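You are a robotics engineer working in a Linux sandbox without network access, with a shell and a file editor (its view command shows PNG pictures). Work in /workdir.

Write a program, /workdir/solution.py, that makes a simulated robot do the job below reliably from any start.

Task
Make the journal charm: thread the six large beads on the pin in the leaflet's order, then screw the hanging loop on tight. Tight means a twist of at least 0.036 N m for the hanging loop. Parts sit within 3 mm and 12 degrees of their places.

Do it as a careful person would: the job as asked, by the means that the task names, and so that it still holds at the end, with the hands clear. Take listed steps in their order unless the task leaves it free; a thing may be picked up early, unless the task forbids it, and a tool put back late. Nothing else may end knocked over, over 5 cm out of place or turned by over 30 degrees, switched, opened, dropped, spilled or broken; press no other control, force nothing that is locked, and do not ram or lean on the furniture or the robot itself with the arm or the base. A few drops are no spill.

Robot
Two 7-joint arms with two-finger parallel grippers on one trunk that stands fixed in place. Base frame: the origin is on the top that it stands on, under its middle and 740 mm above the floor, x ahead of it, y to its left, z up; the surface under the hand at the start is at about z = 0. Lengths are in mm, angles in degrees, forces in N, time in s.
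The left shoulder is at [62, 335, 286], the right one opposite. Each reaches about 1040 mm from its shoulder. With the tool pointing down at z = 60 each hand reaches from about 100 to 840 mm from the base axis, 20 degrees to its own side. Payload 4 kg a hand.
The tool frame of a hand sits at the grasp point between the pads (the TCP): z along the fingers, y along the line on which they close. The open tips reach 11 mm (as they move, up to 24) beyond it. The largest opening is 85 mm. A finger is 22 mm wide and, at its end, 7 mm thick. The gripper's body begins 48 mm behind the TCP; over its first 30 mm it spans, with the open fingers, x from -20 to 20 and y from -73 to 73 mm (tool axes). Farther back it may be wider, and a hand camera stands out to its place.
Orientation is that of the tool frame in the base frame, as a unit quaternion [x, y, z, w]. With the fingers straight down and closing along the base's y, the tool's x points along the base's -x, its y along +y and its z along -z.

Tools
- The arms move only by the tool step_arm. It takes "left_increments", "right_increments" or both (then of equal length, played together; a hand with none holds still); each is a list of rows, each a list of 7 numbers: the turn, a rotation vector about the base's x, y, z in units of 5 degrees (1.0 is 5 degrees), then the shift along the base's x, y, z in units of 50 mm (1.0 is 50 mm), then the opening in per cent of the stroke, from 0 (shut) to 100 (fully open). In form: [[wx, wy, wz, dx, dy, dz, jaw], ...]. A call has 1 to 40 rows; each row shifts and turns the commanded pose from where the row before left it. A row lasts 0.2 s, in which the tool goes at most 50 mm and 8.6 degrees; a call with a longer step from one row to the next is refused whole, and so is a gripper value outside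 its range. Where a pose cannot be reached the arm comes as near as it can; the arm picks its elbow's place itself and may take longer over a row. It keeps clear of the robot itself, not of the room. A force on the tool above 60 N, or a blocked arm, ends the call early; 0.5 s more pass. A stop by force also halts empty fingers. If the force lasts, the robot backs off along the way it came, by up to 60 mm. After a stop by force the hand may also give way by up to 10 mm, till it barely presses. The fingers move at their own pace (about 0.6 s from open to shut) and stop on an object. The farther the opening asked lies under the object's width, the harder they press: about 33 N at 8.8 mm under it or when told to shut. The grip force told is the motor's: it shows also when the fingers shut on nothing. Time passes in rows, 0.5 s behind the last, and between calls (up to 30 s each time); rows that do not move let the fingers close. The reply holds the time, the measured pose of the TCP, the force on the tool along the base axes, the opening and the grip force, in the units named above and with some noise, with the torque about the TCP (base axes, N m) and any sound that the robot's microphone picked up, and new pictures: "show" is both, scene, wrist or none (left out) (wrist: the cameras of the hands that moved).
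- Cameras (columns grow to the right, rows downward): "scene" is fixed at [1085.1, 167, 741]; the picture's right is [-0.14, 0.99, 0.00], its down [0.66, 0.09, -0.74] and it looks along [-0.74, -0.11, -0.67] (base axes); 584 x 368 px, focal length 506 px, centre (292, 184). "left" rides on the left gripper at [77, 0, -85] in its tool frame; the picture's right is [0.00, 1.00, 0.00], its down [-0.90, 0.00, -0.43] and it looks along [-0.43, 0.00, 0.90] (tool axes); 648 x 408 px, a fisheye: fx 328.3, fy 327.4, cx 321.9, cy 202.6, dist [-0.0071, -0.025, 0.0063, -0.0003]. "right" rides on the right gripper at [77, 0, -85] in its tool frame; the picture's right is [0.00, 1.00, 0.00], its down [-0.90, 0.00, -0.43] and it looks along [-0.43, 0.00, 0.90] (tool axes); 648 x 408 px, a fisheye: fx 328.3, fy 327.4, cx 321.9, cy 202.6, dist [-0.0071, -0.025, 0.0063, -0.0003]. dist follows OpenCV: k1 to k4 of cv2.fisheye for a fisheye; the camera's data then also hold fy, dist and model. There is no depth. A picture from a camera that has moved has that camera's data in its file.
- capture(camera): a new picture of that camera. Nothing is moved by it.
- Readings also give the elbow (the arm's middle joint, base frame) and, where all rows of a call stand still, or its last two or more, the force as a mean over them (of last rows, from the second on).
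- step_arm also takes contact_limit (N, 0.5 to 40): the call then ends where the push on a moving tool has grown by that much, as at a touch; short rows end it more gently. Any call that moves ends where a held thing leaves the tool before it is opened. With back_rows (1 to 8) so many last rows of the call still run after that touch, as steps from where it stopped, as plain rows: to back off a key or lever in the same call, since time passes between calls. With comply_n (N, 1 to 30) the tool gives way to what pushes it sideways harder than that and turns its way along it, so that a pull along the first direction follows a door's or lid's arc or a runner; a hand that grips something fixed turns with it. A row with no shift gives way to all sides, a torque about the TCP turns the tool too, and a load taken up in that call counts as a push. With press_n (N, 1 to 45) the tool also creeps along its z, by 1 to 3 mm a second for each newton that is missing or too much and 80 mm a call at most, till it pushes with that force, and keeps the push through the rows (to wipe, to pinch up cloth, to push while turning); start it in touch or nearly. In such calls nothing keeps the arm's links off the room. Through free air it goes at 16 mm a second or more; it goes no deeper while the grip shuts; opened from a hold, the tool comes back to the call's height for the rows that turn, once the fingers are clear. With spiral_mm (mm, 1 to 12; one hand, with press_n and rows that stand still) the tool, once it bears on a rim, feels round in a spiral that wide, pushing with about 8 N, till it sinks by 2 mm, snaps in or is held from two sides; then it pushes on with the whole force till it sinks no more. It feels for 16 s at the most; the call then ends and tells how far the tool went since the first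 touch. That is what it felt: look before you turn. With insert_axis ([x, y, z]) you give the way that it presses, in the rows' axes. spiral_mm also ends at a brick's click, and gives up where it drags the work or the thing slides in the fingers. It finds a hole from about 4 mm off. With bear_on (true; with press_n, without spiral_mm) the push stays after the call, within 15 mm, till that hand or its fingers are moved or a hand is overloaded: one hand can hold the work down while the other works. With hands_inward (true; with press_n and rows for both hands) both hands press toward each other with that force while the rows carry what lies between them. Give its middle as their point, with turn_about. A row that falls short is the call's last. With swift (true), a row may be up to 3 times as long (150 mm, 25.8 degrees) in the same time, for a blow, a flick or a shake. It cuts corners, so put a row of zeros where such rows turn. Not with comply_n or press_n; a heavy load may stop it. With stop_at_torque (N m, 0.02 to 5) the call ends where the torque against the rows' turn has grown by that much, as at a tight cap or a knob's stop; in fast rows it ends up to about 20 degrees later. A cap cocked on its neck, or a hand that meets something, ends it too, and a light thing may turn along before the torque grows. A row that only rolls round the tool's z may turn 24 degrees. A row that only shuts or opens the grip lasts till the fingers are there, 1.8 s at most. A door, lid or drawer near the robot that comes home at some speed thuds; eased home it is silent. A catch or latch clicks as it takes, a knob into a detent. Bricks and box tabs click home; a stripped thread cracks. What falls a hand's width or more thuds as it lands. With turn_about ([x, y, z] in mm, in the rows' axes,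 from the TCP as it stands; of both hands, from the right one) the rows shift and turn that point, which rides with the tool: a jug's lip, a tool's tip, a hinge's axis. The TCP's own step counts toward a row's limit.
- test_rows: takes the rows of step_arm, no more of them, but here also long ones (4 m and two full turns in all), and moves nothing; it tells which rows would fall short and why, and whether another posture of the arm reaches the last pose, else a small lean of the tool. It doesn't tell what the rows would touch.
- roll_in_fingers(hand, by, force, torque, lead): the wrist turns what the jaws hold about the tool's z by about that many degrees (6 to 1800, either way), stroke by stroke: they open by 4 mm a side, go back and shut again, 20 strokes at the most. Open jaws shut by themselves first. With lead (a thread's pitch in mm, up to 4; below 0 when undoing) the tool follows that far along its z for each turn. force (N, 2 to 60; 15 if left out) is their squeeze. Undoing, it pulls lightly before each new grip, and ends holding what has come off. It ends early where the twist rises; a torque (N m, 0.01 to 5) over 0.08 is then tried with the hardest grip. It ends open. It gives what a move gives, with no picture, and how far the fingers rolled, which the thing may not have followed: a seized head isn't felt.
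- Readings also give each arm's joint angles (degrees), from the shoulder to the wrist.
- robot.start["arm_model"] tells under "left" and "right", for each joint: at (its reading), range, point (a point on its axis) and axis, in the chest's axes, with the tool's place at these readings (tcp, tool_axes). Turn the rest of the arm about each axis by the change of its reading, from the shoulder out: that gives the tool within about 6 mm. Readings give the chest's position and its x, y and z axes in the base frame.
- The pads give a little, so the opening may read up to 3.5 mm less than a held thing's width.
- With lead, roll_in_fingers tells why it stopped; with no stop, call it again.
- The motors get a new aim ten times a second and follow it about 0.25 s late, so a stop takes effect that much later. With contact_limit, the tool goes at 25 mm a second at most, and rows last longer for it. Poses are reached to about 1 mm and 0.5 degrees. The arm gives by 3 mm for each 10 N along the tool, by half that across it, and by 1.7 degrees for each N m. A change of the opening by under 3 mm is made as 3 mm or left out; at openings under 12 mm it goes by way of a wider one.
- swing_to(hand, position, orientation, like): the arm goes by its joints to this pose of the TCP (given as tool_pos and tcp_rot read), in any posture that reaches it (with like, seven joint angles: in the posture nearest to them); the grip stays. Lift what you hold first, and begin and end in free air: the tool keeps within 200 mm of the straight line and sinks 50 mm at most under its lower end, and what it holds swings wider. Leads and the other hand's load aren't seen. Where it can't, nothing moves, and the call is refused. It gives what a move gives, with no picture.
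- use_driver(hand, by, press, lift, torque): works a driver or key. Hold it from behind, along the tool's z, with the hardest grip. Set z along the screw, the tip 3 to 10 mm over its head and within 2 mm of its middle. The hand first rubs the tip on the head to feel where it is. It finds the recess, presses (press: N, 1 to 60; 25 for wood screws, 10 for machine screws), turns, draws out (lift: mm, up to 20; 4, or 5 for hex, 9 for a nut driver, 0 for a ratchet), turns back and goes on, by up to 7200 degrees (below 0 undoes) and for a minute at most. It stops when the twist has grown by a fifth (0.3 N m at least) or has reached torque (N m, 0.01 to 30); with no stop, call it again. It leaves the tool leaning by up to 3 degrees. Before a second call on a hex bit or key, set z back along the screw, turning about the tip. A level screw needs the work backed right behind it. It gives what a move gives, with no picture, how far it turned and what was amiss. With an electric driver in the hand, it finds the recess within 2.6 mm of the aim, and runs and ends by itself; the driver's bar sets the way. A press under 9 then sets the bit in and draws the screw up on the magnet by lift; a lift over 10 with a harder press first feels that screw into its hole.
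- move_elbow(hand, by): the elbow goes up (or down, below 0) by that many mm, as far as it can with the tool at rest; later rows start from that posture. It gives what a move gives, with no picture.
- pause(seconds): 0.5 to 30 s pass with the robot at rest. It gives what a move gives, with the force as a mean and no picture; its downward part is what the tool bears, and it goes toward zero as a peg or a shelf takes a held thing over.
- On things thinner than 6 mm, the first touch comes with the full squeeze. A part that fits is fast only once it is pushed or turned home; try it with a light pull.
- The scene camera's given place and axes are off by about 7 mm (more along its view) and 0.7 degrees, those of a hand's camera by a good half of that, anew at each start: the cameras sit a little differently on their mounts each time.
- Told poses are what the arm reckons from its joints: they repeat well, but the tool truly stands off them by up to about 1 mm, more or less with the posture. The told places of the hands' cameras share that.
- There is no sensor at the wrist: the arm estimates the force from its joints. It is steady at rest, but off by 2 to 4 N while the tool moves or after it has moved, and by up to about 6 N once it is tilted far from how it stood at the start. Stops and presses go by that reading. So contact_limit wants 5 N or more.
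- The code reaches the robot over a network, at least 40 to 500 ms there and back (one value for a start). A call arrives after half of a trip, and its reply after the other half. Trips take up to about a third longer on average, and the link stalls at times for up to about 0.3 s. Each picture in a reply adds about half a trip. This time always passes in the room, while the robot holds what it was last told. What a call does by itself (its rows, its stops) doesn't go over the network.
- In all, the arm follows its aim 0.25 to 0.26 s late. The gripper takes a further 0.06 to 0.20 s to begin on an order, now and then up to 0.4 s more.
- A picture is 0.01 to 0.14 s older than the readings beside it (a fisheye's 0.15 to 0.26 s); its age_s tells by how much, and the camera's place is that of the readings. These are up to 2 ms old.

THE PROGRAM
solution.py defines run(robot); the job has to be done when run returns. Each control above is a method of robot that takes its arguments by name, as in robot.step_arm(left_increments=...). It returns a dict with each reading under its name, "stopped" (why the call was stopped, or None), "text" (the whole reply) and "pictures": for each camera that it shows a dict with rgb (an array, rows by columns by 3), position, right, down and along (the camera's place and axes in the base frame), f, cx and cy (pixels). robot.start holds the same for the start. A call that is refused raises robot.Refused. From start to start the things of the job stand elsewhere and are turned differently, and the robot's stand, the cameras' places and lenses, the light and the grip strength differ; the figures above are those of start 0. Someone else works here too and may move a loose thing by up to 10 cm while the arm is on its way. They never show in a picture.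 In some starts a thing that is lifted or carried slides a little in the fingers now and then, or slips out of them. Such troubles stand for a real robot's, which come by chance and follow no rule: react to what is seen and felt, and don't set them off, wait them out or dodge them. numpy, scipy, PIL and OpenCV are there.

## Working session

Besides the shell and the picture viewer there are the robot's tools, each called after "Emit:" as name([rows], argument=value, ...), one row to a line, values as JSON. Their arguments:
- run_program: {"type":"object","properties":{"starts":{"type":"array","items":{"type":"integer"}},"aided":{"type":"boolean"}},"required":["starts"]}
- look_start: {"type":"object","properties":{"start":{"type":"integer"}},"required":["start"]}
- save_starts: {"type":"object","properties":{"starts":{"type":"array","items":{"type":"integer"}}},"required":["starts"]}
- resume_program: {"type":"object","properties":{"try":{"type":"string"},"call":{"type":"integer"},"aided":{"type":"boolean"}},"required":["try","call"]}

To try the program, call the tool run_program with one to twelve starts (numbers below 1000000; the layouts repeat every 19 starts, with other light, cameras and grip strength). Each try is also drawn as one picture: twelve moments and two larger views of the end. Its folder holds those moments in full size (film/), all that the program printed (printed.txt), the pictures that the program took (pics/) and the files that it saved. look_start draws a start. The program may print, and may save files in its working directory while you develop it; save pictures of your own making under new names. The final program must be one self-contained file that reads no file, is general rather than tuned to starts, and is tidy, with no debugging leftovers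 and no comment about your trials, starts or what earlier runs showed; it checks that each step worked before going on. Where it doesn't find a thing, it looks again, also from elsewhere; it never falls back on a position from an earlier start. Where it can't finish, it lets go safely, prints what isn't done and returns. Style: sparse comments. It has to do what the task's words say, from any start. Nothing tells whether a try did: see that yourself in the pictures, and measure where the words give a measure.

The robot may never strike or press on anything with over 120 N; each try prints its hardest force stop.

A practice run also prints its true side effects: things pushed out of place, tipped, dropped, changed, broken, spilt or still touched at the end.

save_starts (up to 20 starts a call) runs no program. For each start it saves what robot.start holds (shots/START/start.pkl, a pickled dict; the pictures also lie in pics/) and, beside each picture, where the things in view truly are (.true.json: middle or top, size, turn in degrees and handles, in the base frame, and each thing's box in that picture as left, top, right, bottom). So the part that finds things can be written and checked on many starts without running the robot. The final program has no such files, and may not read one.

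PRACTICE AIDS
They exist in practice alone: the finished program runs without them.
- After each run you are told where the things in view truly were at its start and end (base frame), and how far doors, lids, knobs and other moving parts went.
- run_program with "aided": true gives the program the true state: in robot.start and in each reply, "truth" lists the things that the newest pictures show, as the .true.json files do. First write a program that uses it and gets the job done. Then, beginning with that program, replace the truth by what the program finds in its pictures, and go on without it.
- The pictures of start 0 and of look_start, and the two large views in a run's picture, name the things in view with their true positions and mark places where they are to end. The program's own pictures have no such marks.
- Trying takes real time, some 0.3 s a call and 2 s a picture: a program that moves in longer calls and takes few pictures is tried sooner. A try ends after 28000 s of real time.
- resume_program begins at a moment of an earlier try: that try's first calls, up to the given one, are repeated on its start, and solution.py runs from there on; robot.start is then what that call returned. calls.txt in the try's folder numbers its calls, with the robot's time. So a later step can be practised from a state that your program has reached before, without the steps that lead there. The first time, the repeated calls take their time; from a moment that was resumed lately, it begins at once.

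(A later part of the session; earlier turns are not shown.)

Emit:
run_program(starts=[19], aided=true)

```text
start 19: the program ran to its end; ended at 632 s after 215 calls; force stops 0; side effects: none; picture: runs/013_start19/film.png
truly, at the start (base frame, mm): large black bead middle [470.0, 165.0, 5.0], turned 42.0 degrees; large teal bead middle [593.0, 248.0, 7.0], turned -166.0 degrees; large cream bead middle [428.0, -99.0, 8.0], turned 104.0 degrees; large red bead middle [559.0, -6.0, 8.0], turned -151.0 degrees; large blue bead middle [383.0, 174.0, 12.0], turned 34.0 degrees; large yellow bead middle [473.0, -46.0, 6.0], turned -123.0 degrees; hanging loop middle [539.0, -65.0, 6.0], turned 53.0 degrees; charm pin middle [500.0, 45.0, 67.0], turned 180.0 degrees; cork coaster middle [353.0, 101.0, 3.0], turned -146.0 degrees; leaflet middle [458.0, -335.0, 133.0], turned -180.0 degrees; small red bead middle [625.0, 75.0, 11.0], turned 180.0 degrees; cork coaster middle [665.0, 45.0, 3.0], turned 180.0 degrees
truly, at the end (base frame, mm): large black bead middle [500.0, 45.0, 46.0], turned 26.0 degrees; large teal bead middle [500.0, 45.0, 57.0], turned 162.0 degrees; large cream bead middle [500.0, 45.0, 72.0], turned 117.0 degrees; large red bead middle [500.0, 45.0, 88.0], turned -153.0 degrees; large blue bead middle [500.0, 45.0, 101.0], turned 33.0 degrees; large yellow bead middle [500.0, 45.0, 113.0], turned -110.0 degrees; hanging loop middle [500.0, 45.0, 130.0], turned -24.0 degrees
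order: black bead, teal bead, cream bead, red bead, blue bead, yellow bead
black bead is on the pin
teal bead is on the pin
cream bead is on the pin
red bead is on the pin
blue bead is on the pin
yellow bead is on the pin
hanging loop is on the pin
hanging loop is tight
robot time 632 cpu 15
```

```bash
cd /workdir && cat runs/013_start19/log.txt; ls runs/013_start19 | head -20; du -sh runs/013_start19
```

```text
  14.4   look 0 _sweep right [ 333.8 -110.   340.4]
  27.8   look 1 _sweep right [296.7 -60.  340.7]
  31.5   look 2 _sweep right [545.9 -20.1 340.9]
  44.7   look 3 _sweep left [333.4 169.8 340.7]
  58.0   look 4 _sweep left [296.8 150.2 340.1]
  61.6   look 5 _sweep left [546.5 130.1 340.4]
  61.6 survey Leaflet(foot=array([ 459.29, -239.73,    0.  ]), facing=np.float64(91.1)) [502.  46.] [array([666.,  46.]), array([354., 100.])] clutter [array([396., 100.,  12.]), array([628.,  76.,  12.])]
  61.6     black bead [470.  164.    4.5] ERR [ 0.  -1.  -0.5] ang 0 true axis [0. 0. 1.]
  61.6     teal bead [592. 250.   7.] ERR [-1.  2.  0.] ang 0 true axis [0. 0. 1.]
  61.6     cream bead [430. -98.   8.] ERR [2. 1. 0.] ang 0 true axis [0. 0. 1.]
  61.6     red bead [562.   -4.    7.5] ERR [ 3.   2.  -0.5] ang 0 true axis [0. 0. 1.]
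  61.6     blue bead [384. 174.  12.] ERR [1. 0. 0.] ang 0 true axis [0. 0. 1.]
  61.6     yellow bead [476. -44.   6.] ERR [3. 2. 0.] ang 0 true axis [0. 0. 1.]
  61.6     hanging loop [538. -62.   6.] ERR [ 3.39 -0.31  0.  ] ang 90 true axis [ 0.8 -0.6  0. ]
  75.1   look 6 _read_leaflet left [ 429.8 -156.   433.1]
  75.1 ## order: black bead, teal bead, cream bead, red bead, blue bead, yellow bead
  82.4   look 7 _locate_pin left [500.9  46.  203.2]
  85.4   look 8 _locate_pin left [515.6  70.4 199.5]
  95.6   look 9 _locate_pin left [502.7  46.3 203.8]
  95.6   find_pin [500.5  44.9] 1.31
  95.6 pin [500.5  44.9] ERR [ 0.5 -0.1]
  95.6 === mount black bead
  98.7   look 10 black_find left [488.  182.2 133. ]
  98.7   axis (array([0.07, 0.26, 0.96]), np.float64(0.6775035858154297)) 1
 106.8   look 11 black_inspect left [476.4 159.4  92.6]
 110.8   look 12 black_inspect left [474.3 168.2  92.5]
 117.6   look 13 black_inspect left [479.3 151.6  92.2]
 128.2   look 14 black_inspect left [465.1 177.8  91.4]
 128.2   axis (array([0., 0., 1.]), np.float64(0.8191727995872498)) 5
 128.2   centre [469.82 165.17   4.5 ] 0.60 2.76
 128.2 inspect [469.82 165.17   4.5 ] [0. 0. 1.] 0.0 ERR [-0.18  0.17 -0.5 ] ang 0 true axis [0. 0. 1.]
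 128.2 grip cost 1.3 left [ 0.    0.   20.96] [ 0.  0. -1.] pitch 0 tilt 0 30.0 False
 132.9   look 15 black_measure_from_above left [469.7 165.4  70.3]
 132.9   centre [469.52 164.94   4.5 ] 0.51 2.77
 132.9 above [469.52 164.94   4.5 ] 0.0 ERR [-0.48 -0.06 -0.5 ] ang 0 true axis [0. 0. 1.]
 136.8   look 16 black_pick left [469.5 164.7  25.4]
 136.8   centre [469.74 164.57   4.5 ] 0.33 2.60
 140.0 picked w 15.6 [-0.  -0.  20.9]
 144.8   look 17 black_take_aim left [461.9  34.7 172. ]
 146.8   look 18 black_take_aim left [539.4  55.6 172.1]
 148.4   look 19 black_take_aim left [500.4  45.3 172.8]
 148.4   find_pin [499.9  44.7] 1.31
 148.4 aim [499.9  44.7] ERR [-0.1 -0.3] held [ 0.11 -0.   21.33] axis [ 0.  0. -1.] TRUE [ 0.41 -0.48 20.8 ] [ 0. -0. -1.] w 15.6 f 16
 154.5 insert [499.87  44.8  150.83] [499.9  45.2 138. ]
 161.8   look 20 black_on_pin left [499.7  45.1 173.1]
 161.8 on_pin True (array([500.,  45.,  46.]), array([0., 0., 1.]))
 161.8 ## black bead is on the pin
 161.8 === mount teal bead
 166.3   look 21 teal_find left [573.7 268.1 136.1]
 166.3   axis (array([0., 0., 1.]), np.float64(0.7429152727127075)) 1
 166.3   centre [593.01 248.39   7.  ] 0.72 3.20
 166.3 inspect [593.01 248.39   7.  ] [0. 0. 1.] 0.0 ERR [0.01 0.39 0.  ] ang 0 true axis [0. 0. 1.]
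 166.3 grip cost 1.1 left [ 0.    0.   18.45] [ 0.  0. -1.] pitch 0 tilt 0 30.8 False
 170.2   look 22 teal_measure_from_above left [593.1 248.5  70.3]
 170.2   centre [592.93 248.24   7.  ] 0.65 3.24
 170.2 above [592.93 248.24   7.  ] 0.0 ERR [-0.07  0.24  0.  ] ang 0 true axis [0. 0. 1.]
 174.0   look 23 teal_pick left [592.8 248.3  25.2]
 174.0   centre [592.93 247.79   7.  ] 0.78 3.59
 177.5 picked w 16.8 [ 0.25  0.   18.2 ]
 182.0   look 24 teal_take_aim left [461.4  35.2 171.7]
 184.0   look 25 teal_take_aim left [538.1  55.8 172.2]
 185.6   look 26 teal_take_aim left [499.6  45.3 172.4]
 185.6   find_pin [499.9  44.7] 1.30
 185.6 aim [499.9  44.7] ERR [-0.1 -0.3] held [ 0.25  0.   18.2 ] axis [ 0.  0. -1.] TRUE [ 0.39 -0.26 17.4 ] [-0.01 -0.01 -1.  ] w 16.8 f 18
 192.8 insert [499.84  44.94 150.2 ] [500.   45.2 132. ]
 199.7   look 27 teal_on_pin left [500.1  45.  172.9]
 199.7 on_pin True (array([500.,  45.,  57.]), array([0., 0., 1.]))
 199.7 ## teal bead is on the pin
 199.7 === mount cream bead
 203.7   look 28 cream_find left [430.2 -72.3 137.3]
 203.7   axis (array([0., 0., 1.]), np.float64(0.7428895831108093)) 1
 203.7   centre [427.68 -99.31   8.  ] 0.63 2.19
 203.7 inspect [427.68 -99.31   8.  ] [0. 0. 1.] 0.0 ERR [-0.32 -0.31  0.  ] ang 0 true axis [0. 0. 1.]
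 203.7 grip cost 0.8 left [ 0.    0.   17.43] [ 0.  0. -1.] pitch 0 tilt 0 33.0 False
 207.6   look 29 cream_measure_from_above left [427.8 -99.7  70.6]
 207.6   centre [427.61 -99.61   8.  ] 0.51 2.23
 207.6 above [427.61 -99.61   8.  ] 0.0 ERR [-0.39 -0.61  0.  ] ang 0 true axis [0. 0. 1.]
 211.6   look 30 cream_pick left [428.  -99.6  25.6]
 211.6   centre [ 427.76 -100.06    8.  ] 0.42 2.46
 215.1 picked w 18.4 [ 0.25  0.   17.6 ]
 220.7   look 31 cream_take_aim left [461.4  34.1 172.9]
 222.7   look 32 cream_take_aim left [538.5  55.5 172.6]
 224.3   look 33 cream_take_aim left [500.   45.4 172.4]
 224.3   find_pin [500.   44.7] 1.32
 224.3 aim [500.   44.7] ERR [ 0.  -0.3] held [ 0.25  0.   17.6 ] axis [ 0.  0. -1.] TRUE [-0.57 -0.2  17.4 ] [-0.   -0.01 -1.  ] w 18.4 f 19
 231.8 insert [499.94  44.94 150.6 ] [499.9  45.4 130.6]
 238.0   look 34 cream_on_pin left [499.7  44.8 173.1]
 238.0 on_pin True (array([500.,  45.,  72.]), array([0., 0., 1.]))
 238.0 ## cream bead is on the pin
 238.0 === mount red bead
 241.9   look 35 red_find left [549.5  18.1 137.1]
 241.9   axis (array([0., 0., 1.]), np.float64(0.77542644739151)) 1
 241.9   centre [559.23  -5.31   7.5 ] 0.76 3.48
 241.9 inspect [559.23  -5.31   7.5 ] [0. 0. 1.] 0.0 ERR [ 0.23  0.69 -0.5 ] ang 0 true axis [0. 0. 1.]
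 241.9 grip cost 0.8 left [ 0.    0.   17.97] [ 0.  0. -1.] pitch 0 tilt 0 29.0 False
 245.6   look 36 red_measure_from_above left [559.9  -5.3  71.1]
 245.6   centre [559.08  -5.31   7.5 ] 0.70 3.55
 245.6 above [559.08  -5.31   7.5 ] 0.0 ERR [ 0.08  0.69 -0.5 ] ang 0 true axis [0. 0. 1.]
 249.5   look 37 red_pick left [559.2  -5.4  25.7]
 249.5   centre [559.16  -5.38   7.5 ] 0.69 3.76
 253.1 picked w 14.8 [-0.09 -0.   18.2 ]
 257.3   look 38 red_take_aim left [464.9  24.8 173.1]
 259.3   look 39 red_take_aim left [534.6  64.5 172.7]
 260.9   look 40 red_take_aim left [500.3  44.5 173.4]
 260.9   find_pin [500.03  44.5 ] 1.41
 260.9 aim [500.03  44.5 ] ERR [ 0.03 -0.5 ] held [-0.09  0.   18.2 ] axis [ 0.  0. -1.] TRUE [ 0.78 -0.36 18.4 ] [ 0.  0. -1.] w 14.8 f 18
 268.3 insert [500.08  44.42 150.7 ] [500.   44.7 132. ]
 273.8   look 41 red_on_pin left [500.   44.6 172.8]
 273.8 on_pin True (array([500.,  45.,  87.]), array([0., 0., 1.]))
 273.8 ## red bead is on the pin
 273.8 === mount blue bead
 278.9   look 42 blue_find left [384. 199. 141.]
 278.9   axis (array([0., 0., 1.]), np.float64(0.7975006103515625)) 1
 278.9   centre [383.37 174.11  12.  ] 0.76 3.46
 278.9 inspect [383.37 174.11  12.  ] [0. 0. 1.] 6.0 ERR [0.37 0.11 0.  ] ang 0 true axis [0. 0. 1.]
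 278.9 grip cost 1.8 left [ 0.   0.  19.5] [ 0.  0. -1.] pitch 0 tilt 0 27.0 False
 282.9   look 43 blue_measure_from_above left [383.4 173.8  77.2]
 282.9   centre [383.37 174.41  12.  ] 0.64 3.30
 282.9 above [383.37 174.41  12.  ] 6.0 ERR [0.37 0.41 0.  ] ang 0 true axis [0. 0. 1.]
 286.8   look 44 blue_pick left [383.4 174.1  31.7]
 286.8   centre [383.22 173.81  12.  ] 0.48 3.28
 290.1 picked w 12.8 [ 0.05  0.   19.7 ]
 295.4   look 45 blue_take_aim left [460.2  44.6 173.1]
 297.4   look 46 blue_take_aim left [539.9  44.4 172.8]
 299.0   look 47 blue_take_aim left [499.8  44.8 172.6]
 299.0   find_pin [499.86  44.65] 1.52
 299.0 aim [499.86  44.65] ERR [-0.14 -0.35] held [ 0.05  0.   19.7 ] axis [ 0.  0. -1.] TRUE [-0.17 -0.23 19.6 ] [-0.  0. -1.] w 12.8 f 20
 305.7 insert [499.86  44.7  150.7 ] [500.1  45.  135.3]
 310.3   look 48 blue_on_pin left [499.8  44.5 173.2]
 310.3 on_pin True (array([500.,  45., 101.]), array([0., 0., 1.]))
 310.3 ## blue bead is on the pin
 310.3 === mount yellow bead
 315.1   look 49 yellow_find left [476.2 -18.7 135.4]
 315.1   axis (array([0., 0., 1.]), np.float64(0.7740923166275024)) 1
 315.1   centre [473.23 -45.49   6.  ] 0.83 3.61
 315.1 inspect [473.23 -45.49   6.  ] [0. 0. 1.] 0.0 ERR [0.23 0.51 0.  ] ang 0 true axis [0. 0. 1.]
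 315.1 grip cost 0.6 left [ 0.    0.   19.47] [ 0.  0. -1.] pitch 0 tilt 0 29.0 False
 318.8   look 50 yellow_measure_from_above left [473.8 -45.5  70.8]
 318.8   centre [473.23 -45.79   6.  ] 0.79 3.70
 318.8 above [473.23 -45.79   6.  ] 0.0 ERR [0.23 0.21 0.  ] ang 0 true axis [0. 0. 1.]
 322.7   look 51 yellow_pick left [473.2 -46.1  25.5]
 322.7   centre [473.31 -45.87   6.  ] 0.74 3.79
 326.1 picked w 14.4 [-0.22 -0.   19.5 ]
 330.4   look 52 yellow_take_aim left [461.5  34.4 172.4]
 332.4   look 53 yellow_take_aim left [538.1  54.9 172.6]
 334.0   look 54 yellow_take_aim left [500.4  44.3 173. ]
 334.0   find_pin [499.94  44.95] 1.38
 334.0 aim [499.94  44.95] ERR [-0.06 -0.05] held [-0.22  0.   19.5 ] axis [ 0.  0. -1.] TRUE [-0.73  0.21 19.  ] [-0. -0. -1.] w 14.4 f 18
 340.7 insert [499.99  44.74 150.5 ] [500.2  44.5 134.5]
 344.1   look 55 yellow_on_pin left [499.6  45.  172.6]
 344.1 on_pin True (array([500.,  45., 113.]), array([0., 0., 1.]))
 344.1 ## yellow bead is on the pin
 344.1 === mount hanging loop
 349.4   look 56 hanging_find left [525.6 -39.6 135.1]
 349.4   axis (array([ 0.77, -0.64,  0.  ]), np.float64(0.8999999165534973)) 1
 349.4   centre [534.93 -62.18   6.  ] 0.63 3.14
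 349.4 inspect [534.93 -62.18   6.  ] [ 0.77 -0.64  0.  ] 0.0 ERR [ 0.33 -0.49  0.  ] ang 3 true axis [ 0.8 -0.6  0. ]
 349.4 grip cost 10.9 left [-6.   0.  19.5] [ 1. -0.  0.] pitch 0 tilt 90 26.0 False
 353.9   look 57 hanging_measure_from_above left [539.8 -65.9  71.1]
 353.9   centre [534.71 -62.03   6.  ] 0.74 3.56
 353.9 above [534.71 -62.03   6.  ] 0.0 ERR [ 0.1  -0.34  0.  ] ang 3 true axis [ 0.8 -0.6  0. ]
 357.8   look 58 hanging_pick left [539.5 -65.9  25.5]
 357.8   centre [534.93 -62.63   6.  ] 0.57 3.38
 361.2 picked w 12.0 [-5.87  0.   19.5 ]
 375.6   look 59 hanging_take_aim left [441.9 106.5 159.5]
 377.6   look 60 hanging_take_aim left [519.5 126.9 159.1]
 379.3   look 61 hanging_take_aim left [494.9  63.8 158.6]
 379.3   find_pin [500.44  44.4 ] 1.39
 379.3 aim [500.44  44.4 ] ERR [ 0.44 -0.6 ] held [-5.87  0.   19.5 ] axis [ 1. -0.  0.] TRUE [-5.1  -0.27 18.51] [1. 0. 0.] w 12.0 f 16
 384.0 insert [495.39  63.24 136.87] [495.3  62.9 132.9]
 387.5   look 62 hanging_on_pin left [495.1  62.9 179.1]
 387.5 on_pin True (array([500. ,  45. , 127.5]), array([0., 0., 1.]))
 387.5 ## hanging loop is on the pin
 446.1 roll 450.0 [499.1  46.  148.3] [-1.4, 0.2, -0.3] [0.03, -0.19, 0.17]
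 480.1 roll 450.0 [499.4  45.5 146.6] [-0.5, 0.0, 0.4] [-0.07, 0.01, 0.15]
 523.4 roll 450.0 [499.2  45.6 147.3] [-0.7, -0.5, -0.6] [0.14, -0.01, 0.18]
 557.9 roll 450.0 [499.3  46.  146.2] [-0.6, 0.2, 0.0] [0.0, -0.08, -0.1]
 608.2   STOP the twist at the wrist rose to the torque asked for
 608.2 roll 378.0 [498.9  45.4 145. ] [-0.2, 0.1, -0.4] [0.01, 0.05, 0.15]
 620.2   STOP the twist at the wrist rose to the torque asked for
 620.2 roll 2.0 [499.8  45.4 146.2] [-0.3, 0.4, 0.1] [0.02, 0.01, 0.06]
 623.3   look 63 hanging_on_pin right [500.   44.7 188.3]
 623.3 on_pin True (array([500. ,  45. , 124.5]), array([0., 0., 1.]))
 623.3 ## hanging loop is tight
 632.1 ## robot time 632 cpu 15
calls.txt
cam.pk
film
film.png
log.txt
pics
printed.txt
solution.py
v000__sweep.pkl
v001__sweep.pkl
v002__sweep.pkl
v003__sweep.pkl
v004__sweep.pkl
v005__sweep.pkl
v006__read_leaflet.pkl
v007__locate_pin.pkl
v008__locate_pin.pkl
v009__locate_pin.pkl
v010_black_find.pkl
v011_black_inspect.pkl
54M	runs/013_start19
```

View /workdir/runs/013_start19/film.png

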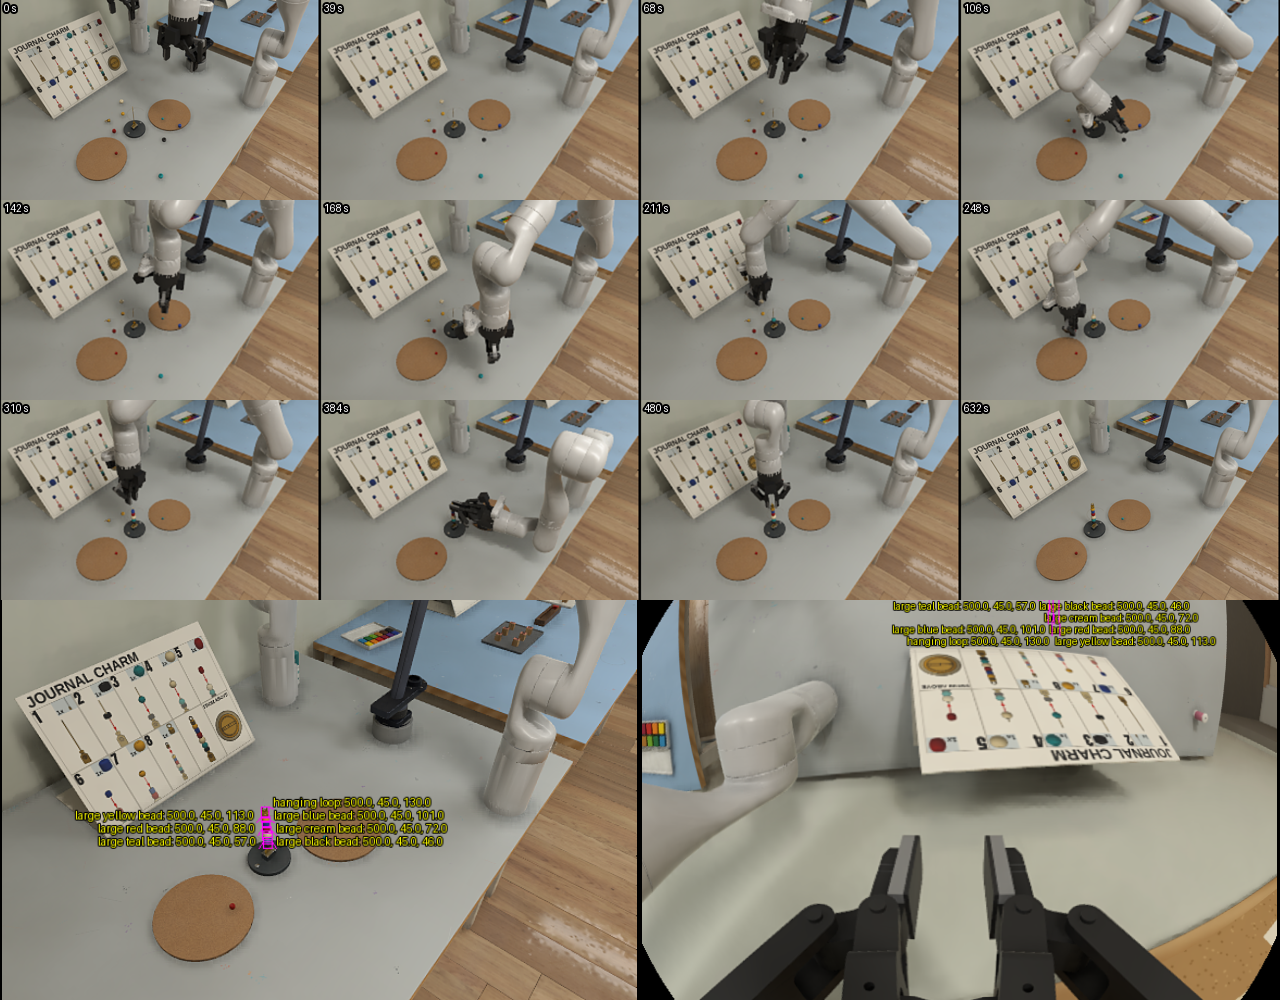

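Emit:
run_program(starts=[20,21,22,23,24,25,26,27,28], aided=true)

```text
start 20: the program ran to its end; ended at 652 s after 212 calls; force stops 0; side effects: none; picture: runs/014_start20/film.png
truly, at the start (base frame, mm): large black bead middle [724.0, 95.0, 11.0], turned -85.0 degrees; large teal bead middle [285.0, 125.0, 13.0], turned 97.0 degrees; large cream bead middle [483.0, -95.0, 8.0], turned -49.0 degrees; large red bead middle [492.0, -47.0, 8.0], turned 105.0 degrees; large blue bead middle [547.0, 177.0, 6.0], turned 148.0 degrees; large yellow bead middle [632.0, 10.0, 12.0], turned 70.0 degrees; hanging loop middle [639.0, -55.0, 11.0], turned 155.0 degrees; leaflet middle [609.0, -303.0, 133.0], turned 177.0 degrees; charm pin middle [500.0, 45.0, 67.0], turned 180.0 degrees; small teal bead middle [359.0, 74.0, 11.0], turned 164.0 degrees; cork coaster middle [332.0, 108.0, 3.0], turned 164.0 degrees; small red bead middle [654.0, 47.0, 11.0], turned -174.0 degrees; cork coaster middle [697.0, 21.0, 3.0], turned -174.0 degrees
truly, at the end (base frame, mm): large black bead middle [500.0, 45.0, 46.0], turned -102.0 degrees; large teal bead middle [500.0, 45.0, 57.0], turned 112.0 degrees; large cream bead middle [500.0, 45.0, 72.0], turned -34.0 degrees; large red bead middle [500.0, 45.0, 88.0], turned 122.0 degrees; large blue bead middle [500.0, 45.0, 101.0], turned 136.0 degrees; large yellow bead middle [500.0, 45.0, 113.0], turned 72.0 degrees; hanging loop middle [500.0, 45.0, 130.0], turned 122.0 degrees
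order: black bead, teal bead, cream bead, red bead, blue bead, yellow bead
black bead is on the pin
teal bead is on the pin
cream bead is on the pin
red bead is on the pin
blue bead is on the pin
yellow bead is on the pin
hanging loop is on the pin
hanging loop is tight
robot time 652 cpu 16

start 21: the program ran to its end; ended at 719 s after 209 calls; force stops 0; side effects: none; picture: runs/014_start21/film.png
truly, at the start (base frame, mm): large black bead middle [279.0, -89.0, 5.0], turned -106.0 degrees; large teal bead middle [271.0, 71.0, 13.0], turned -123.0 degrees; large cream bead middle [569.0, 123.0, 8.0], turned 126.0 degrees; large red bead middle [552.0, -56.0, 8.0], turned 161.0 degrees; large blue bead middle [516.0, 160.0, 6.0], turned -127.0 degrees; large yellow bead middle [521.0, -16.0, 6.0], turned -177.0 degrees; hanging loop middle [586.0, 182.0, 6.0], turned 124.0 degrees; small teal bead middle [366.0, 69.0, 11.0], turned -164.0 degrees; charm pin middle [500.0, 45.0, 67.0], turned 180.0 degrees; cork coaster middle [326.0, 84.0, 3.0], turned -164.0 degrees; leaflet middle [575.0, -314.0, 133.0], turned 168.0 degrees
truly, at the end (base frame, mm): large black bead middle [500.0, 45.0, 46.0], turned -81.0 degrees; large teal bead middle [500.0, 45.0, 57.0], turned -108.0 degrees; large cream bead middle [500.0, 45.0, 72.0], turned 117.0 degrees; large red bead middle [500.0, 45.0, 88.0], turned 161.0 degrees; large blue bead middle [500.0, 45.0, 101.0], turned -145.0 degrees; large yellow bead middle [500.0, 45.0, 113.0], turned -178.0 degrees; hanging loop middle [500.0, 45.0, 130.0], turned -28.0 degrees
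order: black bead, teal bead, cream bead, red bead, blue bead, yellow bead
black bead is on the pin
teal bead is on the pin
cream bead is on the pin
red bead is on the pin
blue bead is on the pin
yellow bead is on the pin
hanging loop is on the pin
hanging loop is tight
robot time 718 cpu 14

start 22: the program ran to its end; ended at 756 s after 240 calls; force stops 0; side effects: none; picture: runs/014_start22/film.png
truly, at the start (base frame, mm): large black bead middle [443.0, 162.0, 8.0], turned 93.0 degrees; large teal bead middle [547.0, -75.0, 7.0], turned -160.0 degrees; large cream bead middle [530.0, 137.0, 8.0], turned -150.0 degrees; large red bead middle [798.0, 117.0, 8.0], turned -50.0 degrees; large blue bead middle [487.0, 189.0, 6.0], turned 19.0 degrees; large yellow bead middle [458.0, -82.0, 6.0], turned 173.0 degrees; hanging loop middle [419.0, -17.0, 6.0], turned -70.0 degrees; leaflet middle [434.0, -227.0, 133.0], turned -180.0 degrees; charm pin middle [500.0, 45.0, 67.0], turned 180.0 degrees; small teal bead middle [373.0, 110.0, 11.0], turned 160.0 degrees; cork coaster middle [348.0, 145.0, 3.0], turned 160.0 degrees
truly, at the end (base frame, mm): large black bead middle [500.0, 45.0, 46.0], turned -18.0 degrees; large teal bead middle [500.0, 45.0, 57.0], turned -147.0 degrees; large cream bead middle [500.0, 45.0, 72.0], turned -147.0 degrees; large red bead middle [500.0, 45.0, 88.0], turned 161.0 degrees; large blue bead middle [500.0, 45.0, 101.0], turned 6.0 degrees; large yellow bead middle [500.0, 45.0, 113.0], turned -177.0 degrees; hanging loop middle [500.0, 45.0, 130.0], turned -25.0 degrees
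order: black bead, teal bead, cream bead, red bead, blue bead, yellow bead
black bead is on the pin
teal bead is on the pin
cream bead is on the pin
red bead is on the pin
blue bead is on the pin
yellow bead is on the pin
hanging loop is on the pin
hanging loop is tight
robot time 756 cpu 16

start 23: the program ran to its end; ended at 616 s after 215 calls; force stops 0; side effects: none; picture: runs/014_start23/film.png
truly, at the start (base frame, mm): large black bead middle [478.0, -99.0, 5.0], turned 7.0 degrees; large teal bead middle [519.0, -47.0, 7.0], turned 84.0 degrees; large cream bead middle [265.0, -109.0, 8.0], turned -129.0 degrees; large red bead middle [489.0, 194.0, 8.0], turned -119.0 degrees; large blue bead middle [522.0, 154.0, 6.0], turned 26.0 degrees; large yellow bead middle [576.0, 4.0, 6.0], turned -166.0 degrees; hanging loop middle [711.0, 105.0, 12.0], turned -137.0 degrees; leaflet middle [505.0, -331.0, 133.0], turned 175.0 degrees; charm pin middle [500.0, 45.0, 67.0], turned 180.0 degrees; cork coaster middle [335.0, 45.0, 3.0], turned 180.0 degrees; small teal bead middle [370.0, 20.0, 11.0], turned 180.0 degrees; small red bead middle [617.0, 141.0, 11.0], turned -174.0 degrees; cork coaster middle [660.0, 115.0, 3.0], turned -174.0 degrees
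truly, at the end (base frame, mm): large black bead middle [500.0, 45.0, 46.0], turned 19.0 degrees; large teal bead middle [500.0, 45.0, 57.0], turned 68.0 degrees; large cream bead middle [500.0, 45.0, 72.0], turned -94.0 degrees; large red bead middle [500.0, 45.0, 88.0], turned -141.0 degrees; large blue bead middle [500.0, 45.0, 101.0], turned 10.0 degrees; large yellow bead middle [500.0, 45.0, 113.0], turned -164.0 degrees; hanging loop middle [500.0, 45.0, 130.0], turned -26.0 degrees
order: black bead, teal bead, cream bead, red bead, blue bead, yellow bead
black bead is on the pin
  the teal bead has moved
teal bead is on the pin
cream bead is on the pin
red bead is on the pin
blue bead is on the pin
yellow bead is on the pin
hanging loop is on the pin
hanging loop is tight
robot time 616 cpu 15

start 24: the program ran to its end; ended at 675 s after 230 calls; force stops 0; side effects: none; picture: runs/014_start24/film.png
truly, at the start (base frame, mm): large black bead middle [188.0, -124.0, 11.0], turned 148.0 degrees; large teal bead middle [58.0, 150.0, 7.0], turned 30.0 degrees; large cream bead middle [305.0, -217.0, 8.0], turned 65.0 degrees; large red bead middle [366.0, 196.0, 8.0], turned 105.0 degrees; large blue bead middle [414.0, -84.0, 6.0], turned -63.0 degrees; hanging loop middle [346.0, 294.0, 6.0], turned 110.0 degrees; glue stick middle [600.0, -430.0, 49.0], turned -90.0 degrees; leaflet middle [593.0, -14.0, 133.0], turned -84.0 degrees; charm pin middle [205.0, 100.0, 67.0], turned -90.0 degrees; cork coaster middle [205.0, 265.0, 3.0], turned -90.0 degrees; small red bead middle [175.0, 225.0, 11.0], turned -90.0 degrees; small teal bead middle [178.0, -40.0, 11.0], turned -88.0 degrees
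truly, at the end (base frame, mm): large black bead middle [205.0, 100.0, 46.0], turned 161.0 degrees; large teal bead middle [205.0, 100.0, 57.0], turned 16.0 degrees; large cream bead middle [205.0, 100.0, 72.0], turned 72.0 degrees; large red bead middle [205.0, 100.0, 88.0], turned 67.0 degrees; large blue bead middle [205.0, 100.0, 101.0], turned -79.0 degrees; large yellow bead middle [205.0, 100.0, 113.0], turned -163.0 degrees; hanging loop middle [205.0, 100.0, 130.0], turned 165.0 degrees
order: black bead, teal bead, cream bead, red bead, blue bead, yellow bead
black bead is on the pin
teal bead is on the pin
cream bead is on the pin
red bead is on the pin
blue bead is on the pin
yellow bead is on the pin
hanging loop is on the pin
hanging loop is tight
robot time 674 cpu 15

start 25: the program ran to its end; ended at 653 s after 217 calls; force stops 0; side effects: none; picture: runs/014_start25/film.png
truly, at the start (base frame, mm): large black bead middle [178.0, -280.0, 11.0], turned 43.0 degrees; large teal bead middle [269.0, -140.0, 7.0], turned 140.0 degrees; large cream bead middle [411.0, -162.0, 8.0], turned 44.0 degrees; large red bead middle [149.0, -28.0, 8.0], turned -118.0 degrees; large blue bead middle [331.0, -32.0, 6.0], turned -116.0 degrees; large yellow bead middle [378.0, 49.0, 6.0], turned 78.0 degrees; hanging loop middle [325.0, -86.0, 6.0], turned 142.0 degrees; leaflet middle [631.0, 72.0, 133.0], turned -94.0 degrees; glue stick middle [650.0, -580.0, 49.0], turned -90.0 degrees; small teal bead middle [295.0, -239.0, 11.0], turned -114.0 degrees; charm pin middle [255.0, -50.0, 67.0], turned -90.0 degrees; cork coaster middle [258.0, -260.0, 3.0], turned -114.0 degrees; small red bead middle [225.0, 75.0, 11.0],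 turned -90.0 degrees; cork coaster middle [255.0, 115.0, 3.0], turned -90.0 degrees
truly, at the end (base frame, mm): large black bead middle [255.0, -50.0, 46.0], turned 57.0 degrees; large teal bead middle [255.0, -50.0, 57.0], turned 174.0 degrees; large cream bead middle [255.0, -50.0, 72.0], turned 48.0 degrees; large red bead middle [255.0, -50.0, 88.0], turned -104.0 degrees; large blue bead middle [255.0, -50.0, 101.0], turned -133.0 degrees; large yellow bead middle [255.0, -50.0, 113.0], turned 60.0 degrees; hanging loop middle [255.0, -50.0, 130.0], turned -106.0 degrees
order: black bead, teal bead, cream bead, red bead, blue bead, yellow bead
black bead is on the pin
teal bead is on the pin
cream bead is on the pin
red bead is on the pin
blue bead is on the pin
yellow bead is on the pin
hanging loop is on the pin
hanging loop is tight
robot time 653 cpu 15

start 26: the program ran to its end; ended at 632 s after 216 calls; force stops 0; side effects: none; picture: runs/014_start26/film.png
truly, at the start (base frame, mm): large black bead middle [389.0, 207.0, 5.0], turned -31.0 degrees; large teal bead middle [445.0, -72.0, 7.0], turned -139.0 degrees; large cream bead middle [266.0, -85.0, 8.0], turned -137.0 degrees; large red bead middle [461.0, 144.0, 8.0], turned -88.0 degrees; large blue bead middle [564.0, -117.0, 6.0], turned 1.0 degrees; large yellow bead middle [565.0, 186.0, 6.0], turned 15.0 degrees; hanging loop middle [521.0, -135.0, 6.0], turned 102.0 degrees; leaflet middle [460.0, -298.0, 133.0], turned -171.0 degrees; charm pin middle [500.0, 45.0, 67.0], turned 180.0 degrees; small red bead middle [625.0, 75.0, 11.0], turned 180.0 degrees; cork coaster middle [665.0, 45.0, 3.0], turned 180.0 degrees; small teal bead middle [370.0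, 20.0, 11.0], turned 180.0 degrees; cork coaster middle [335.0, 45.0, 3.0], turned 180.0 degrees
truly, at the end (base frame, mm): large black bead middle [500.0, 45.0, 46.0], turned -40.0 degrees; large teal bead middle [500.0, 45.0, 57.0], turned -120.0 degrees; large cream bead middle [500.0, 45.0, 72.0], turned -102.0 degrees; large red bead middle [500.0, 45.0, 88.0], turned -90.0 degrees; large blue bead middle [500.0, 45.0, 101.0], turned -2.0 degrees; large yellow bead middle [500.0, 45.0, 113.0], turned -2.0 degrees; hanging loop middle [500.0, 45.0, 130.0], turned -32.0 degrees
order: black bead, teal bead, cream bead, red bead, blue bead, yellow bead
black bead is on the pin
teal bead is on the pin
  the cream bead has moved
cream bead is on the pin
red bead is on the pin
blue bead is on the pin
yellow bead is on the pin
hanging loop is on the pin
hanging loop is tight
robot time 632 cpu 15

start 27: the program ran to its end; ended at 718 s after 242 calls; force stops 0; side effects: none; picture: runs/014_start27/film.png
truly, at the start (base frame, mm): large black bead middle [324.0, -182.0, 11.0], turned -94.0 degrees; large teal bead middle [389.0, -18.0, 7.0], turned 80.0 degrees; large cream bead middle [391.0, -90.0, 8.0], turned -104.0 degrees; large red bead middle [265.0, 219.0, 14.0], turned 65.0 degrees; large blue bead middle [163.0, 16.0, 6.0], turned -18.0 degrees; large yellow bead middle [232.0, -81.0, 12.0], turned -93.0 degrees; hanging loop middle [120.0, 50.0, 6.0], turned 121.0 degrees; leaflet middle [541.0, 115.0, 133.0], turned -90.0 degrees; charm pin middle [255.0, 0.0, 67.0], turned -90.0 degrees; small red bead middle [271.0, 120.0, 11.0], turned -82.0 degrees; cork coaster middle [296.0, 163.0, 3.0], turned -82.0 degrees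; small teal bead middle [288.0, -113.0, 11.0], turned -88.0 degrees; cork coaster middle [264.0, -149.0, 3.0], turned -88.0 degrees; glue stick middle [650.0, -530.0, 49.0], turned -90.0 degrees
truly, at the end (base frame, mm): large black bead middle [255.0, 0.0, 46.0], turned -99.0 degrees; large teal bead middle [255.0, 0.0, 57.0], turned 64.0 degrees; large cream bead middle [255.0, 0.0, 72.0], turned -102.0 degrees; large red bead middle [255.0, 0.0, 88.0], turned 56.0 degrees; large blue bead middle [255.0, 0.0, 101.0], turned -21.0 degrees; large yellow bead middle [255.0, 0.0, 113.0], turned -95.0 degrees; hanging loop middle [255.0, 0.0, 130.0], turned 144.0 degrees
order: black bead, teal bead, cream bead, red bead, blue bead, yellow bead
black bead is on the pin
  the teal bead was missed
teal bead is on the pin
cream bead is on the pin
red bead is on the pin
blue bead is on the pin
yellow bead is on the pin
hanging loop is on the pin
hanging loop is tight
robot time 717 cpu 18

start 28: the program ran to its end; ended at 653 s after 210 calls; force stops 0; side effects: none; picture: runs/014_start28/film.png
truly, at the start (base frame, mm): large black bead middle [524.0, -41.0, 5.0], turned -48.0 degrees; large teal bead middle [567.0, -9.0, 7.0], turned 96.0 degrees; large cream bead middle [432.0, -15.0, 8.0], turned 94.0 degrees; large red bead middle [691.0, 125.0, 14.0], turned -40.0 degrees; large blue bead middle [328.0, 223.0, 6.0], turned 171.0 degrees; large yellow bead middle [509.0, 119.0, 6.0], turned -179.0 degrees; hanging loop middle [299.0, 24.0, 12.0], turned 43.0 degrees; leaflet middle [514.0, -270.0, 133.0], turned 174.0 degrees; small teal bead middle [350.0, -25.0, 11.0], turned -153.0 degrees; charm pin middle [500.0,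 45.0, 67.0], turned 180.0 degrees; cork coaster middle [307.0, -19.0, 3.0], turned -153.0 degrees; cork coaster middle [683.0, 141.0, 3.0], turned 170.0 degrees
truly, at the end (base frame, mm): large black bead middle [500.0, 45.0, 46.0], turned -50.0 degrees; large teal bead middle [500.0, 45.0, 57.0], turned 93.0 degrees; large cream bead middle [500.0, 45.0, 72.0], turned 108.0 degrees; large red bead middle [500.0, 45.0, 88.0], turned -52.0 degrees; large blue bead middle [500.0, 45.0, 101.0], turned 149.0 degrees; large yellow bead middle [500.0, 45.0, 113.0], turned 178.0 degrees; hanging loop middle [500.0, 45.0, 130.0], turned 33.0 degrees
order: black bead, teal bead, cream bead, red bead, blue bead, yellow bead
black bead is on the pin
teal bead is on the pin
cream bead is on the pin
red bead is on the pin
blue bead is on the pin
yellow bead is on the pin
hanging loop is on the pin
hanging loop is tight
robot time 653 cpu 15
```

```bash
cd /workdir; for s in 23 26 27; do echo "== $s"; grep -B14 -A16 -E "has moved|missed" runs/014_start$s/log.txt | cut -c1-190; done
```

```text
== 23
 118.3   find_pin [499.6  45.5] 1.23
 118.3 aim [499.6  45.5] ERR [-0.4  0.5] held [ 0.93 -0.   21.6 ] axis [ 0.  0. -1.] TRUE [ 1.03 -0.37 20.7 ] [-0. -0. -1.] w 16.1 f 18
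 124.3 insert [499.6   46.43 151.1 ] [499.2  45.8 138.2]
 131.4   look 16 black_on_pin left [499.5  46.1 173.5]
 131.4 on_pin True (array([500.,  45.,  46.]), array([0., 0., 1.]))
 131.4 ## black bead is on the pin
 131.4 === mount teal bead
 134.9   look 17 teal_find left [517.5 -18.3 136. ]
 134.9   axis (array([0., 0., 1.]), np.float64(0.7460835576057434)) 1
 134.9   centre [518.15 -45.61   7.  ] 0.68 3.10
 134.9 inspect [518.15 -45.61   7.  ] [0. 0. 1.] 0.0 ERR [-0.85  1.39  0.  ] ang 0 true axis [0. 0. 1.]
 134.9 grip cost 0.7 left [ 0.    0.   18.45] [ 0.  0. -1.] pitch 0 tilt 0 30.8 False
 138.5   look 18 teal_measure_from_above left [518.  -45.7  70.4]
 138.5   centre [517.33 -50.26   7.  ] 0.00 0.12
 138.5 ##   the teal bead has moved
 138.5 === mount teal bead
 140.7   look 19 teal_find left [517.9 -19.6 135.8]
 143.6   look 20 teal_find left [568.1 -42.5 136.5]
 143.6   axis (array([0., 0., 1.]), np.float64(0.7333494424819946)) 1
 143.6   centre [576.19 -67.53   7.  ] 0.69 3.10
 143.6 inspect [576.19 -67.53   7.  ] [0. 0. 1.] 0.0 ERR [-0.81  1.47  0.  ] ang 0 true axis [0. 0. 1.]
 143.6 grip cost 1.2 left [ 0.    0.   18.45] [ 0.  0. -1.] pitch 0 tilt 0 30.8 False
 146.2   look 21 teal_measure_from_above left [576.4 -67.4  70.4]
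 146.2   centre [576.57 -68.36   7.  ] 0.69 3.29
 146.2 above [576.57 -68.36   7.  ] 0.0 ERR [-0.43  0.64  0.  ] ang 0 true axis [0. 0. 1.]
 149.8   look 22 teal_pick left [577.  -68.2  25.4]
 149.8   centre [576.72 -69.48   7.  ] 0.75 3.42
 153.1 picked w 16.8 [ 0.62  0.   18.4 ]
 157.6   look 23 teal_take_aim left [460.7  36.2 172.6]
 159.4   look 24 teal_take_aim left [538.3  56.7 172.5]
 160.9   look 25 teal_take_aim left [499.7  46.3 172. ]
== 26
 160.0   find_pin [499.6  44.6] 1.29
 160.0 aim [499.6  44.6] ERR [-0.4 -0.4] held [ 0.02  0.   18.7 ] axis [ 0.  0. -1.] TRUE [-0.79 -0.36 18.4 ] [-0. -0. -1.] w 16.8 f 20
 167.1 insert [499.62  44.61 150.7 ] [499.7  44.9 133.1]
 174.8   look 23 teal_on_pin left [499.7  44.3 172.9]
 174.8 on_pin True (array([500.,  45.,  57.]), array([0., 0., 1.]))
 174.8 ## teal bead is on the pin
 174.8 === mount cream bead
 179.4   look 24 cream_find left [289.6 -83.8 136.2]
 179.4   axis (array([0., 0., 1.]), np.float64(0.7243004441261292)) 1
 179.4   centre [264.6  -84.37   8.  ] 0.77 2.33
 179.4 inspect [264.6  -84.37   8.  ] [0. 0. 1.] 0.0 ERR [-1.4   0.63  0.  ] ang 0 true axis [0. 0. 1.]
 179.4 grip cost 1.4 left [ 0.    0.   17.43] [ 0.  0. -1.] pitch 0 tilt 0 33.0 False
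 184.1   look 25 cream_measure_from_above left [264.3 -84.5  70.7]
 184.1   centre [265.05 -82.87   8.  ] 0.00 0.13
 184.1 ##   the cream bead has moved
 184.1 === mount cream bead
 186.9   look 26 cream_find left [289.2 -78.1 137. ]
 189.7   look 27 cream_find left [249.3 -48.2 137.1]
 189.7   axis (array([0., 0., 1.]), np.float64(0.7137424945831299)) 1
 189.7   centre [222.77 -48.15   8.  ] 0.76 2.33
 189.7 inspect [222.77 -48.15   8.  ] [0. 0. 1.] 0.0 ERR [-1.23  0.85  0.  ] ang 0 true axis [0. 0. 1.]
 189.7 grip cost 1.7 left [ 0.    0.   17.43] [ 0.  0. -1.] pitch 0 tilt 0 33.0 False
 192.9   look 28 cream_measure_from_above left [223.4 -48.3  70.9]
 192.9   centre [222.84 -48.22   8.  ] 0.69 2.37
 192.9 above [222.84 -48.22   8.  ] 0.0 ERR [-1.16  0.78  0.  ] ang 0 true axis [0. 0. 1.]
 196.7   look 29 cream_pick left [223.5 -48.1  25.6]
 196.7   centre [222.54 -48.22   8.  ] 0.62 2.56
 201.1 picked w 18.5 [ 0.84  0.   17.6 ]
 207.2   look 30 cream_take_aim left [472.   73.  172.9]
 209.1   look 31 cream_take_aim left [527.9  16.4 172.8]
 210.6   look 32 cream_take_aim left [499.7  45.  172.6]
== 27
 147.4   look 16 black_on_pin left [255.8   1.6 172.9]
 147.4 on_pin True (array([255.,   0.,  46.]), array([0., 0., 1.]))
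 147.4 ## black bead is on the pin
 147.4 === mount teal bead
 152.0   look 17 teal_find left [375.5   6.2 135.8]
 152.0   axis (array([0., 0., 1.]), np.float64(0.7145193219184875)) 1
 152.0   centre [388.78 -16.93   7.  ] 0.76 3.20
 152.0 inspect [388.78 -16.93   7.  ] [0. 0. 1.] 0.0 ERR [-0.22  1.07  0.  ] ang 0 true axis [0. 0. 1.]
 152.0 grip cost 1.5 left [ 0.    0.   18.45] [ 0.  0. -1.] pitch 0 tilt 0 30.8 False
 161.9   look 18 teal_measure_from_above left [389.  -17.1  70. ]
 161.9   centre [388.63 -17.68   7.  ] 0.85 3.53
 161.9 above [388.63 -17.68   7.  ] 0.0 ERR [-0.37  0.32  0.  ] ang 0 true axis [0. 0. 1.]
 166.2   look 19 teal_pick left [389.  -18.1  25.6]
 166.2   centre [393.36 -15.13   7.  ] 0.00 0.19
 168.9 ##   the teal bead was missed
 170.3 === mount teal bead
 173.2   look 20 teal_find left [413.  -11.1 135.9]
 176.8   look 21 teal_find left [405.3  79.5 135.7]
 176.8   axis (array([0., 0., 1.]), np.float64(0.7286515831947327)) 1
 176.8   centre [380.12  80.03   7.  ] 0.81 3.36
 176.8 inspect [380.12  80.03   7.  ] [0. 0. 1.] 0.0 ERR [-0.88  0.03  0.  ] ang 0 true axis [0. 0. 1.]
 176.8 grip cost 1.3 left [ 0.    0.   18.45] [ 0.  0. -1.] pitch 0 tilt 0 30.8 False
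 180.2   look 22 teal_measure_from_above left [380.4  80.2  70.3]
 180.2   centre [379.97  80.33   7.  ] 0.84 3.48
 180.2 above [379.97  80.33   7.  ] 0.0 ERR [-1.03  0.33  0.  ] ang 0 true axis [0. 0. 1.]
 184.4   look 23 teal_pick left [379.9  80.4  25.5]
 184.4   centre [379.82  80.48   7.  ] 0.80 3.40
 188.0 picked w 16.7 [-0.02 -0.   18.5 ]
 192.9   look 24 teal_take_aim left [265.3  39.4 172.4]
 195.0   look 25 teal_take_aim left [245.  -37.9 172. ]
 196.8   look 26 teal_take_aim left [255.4   0.7 172.4]
```

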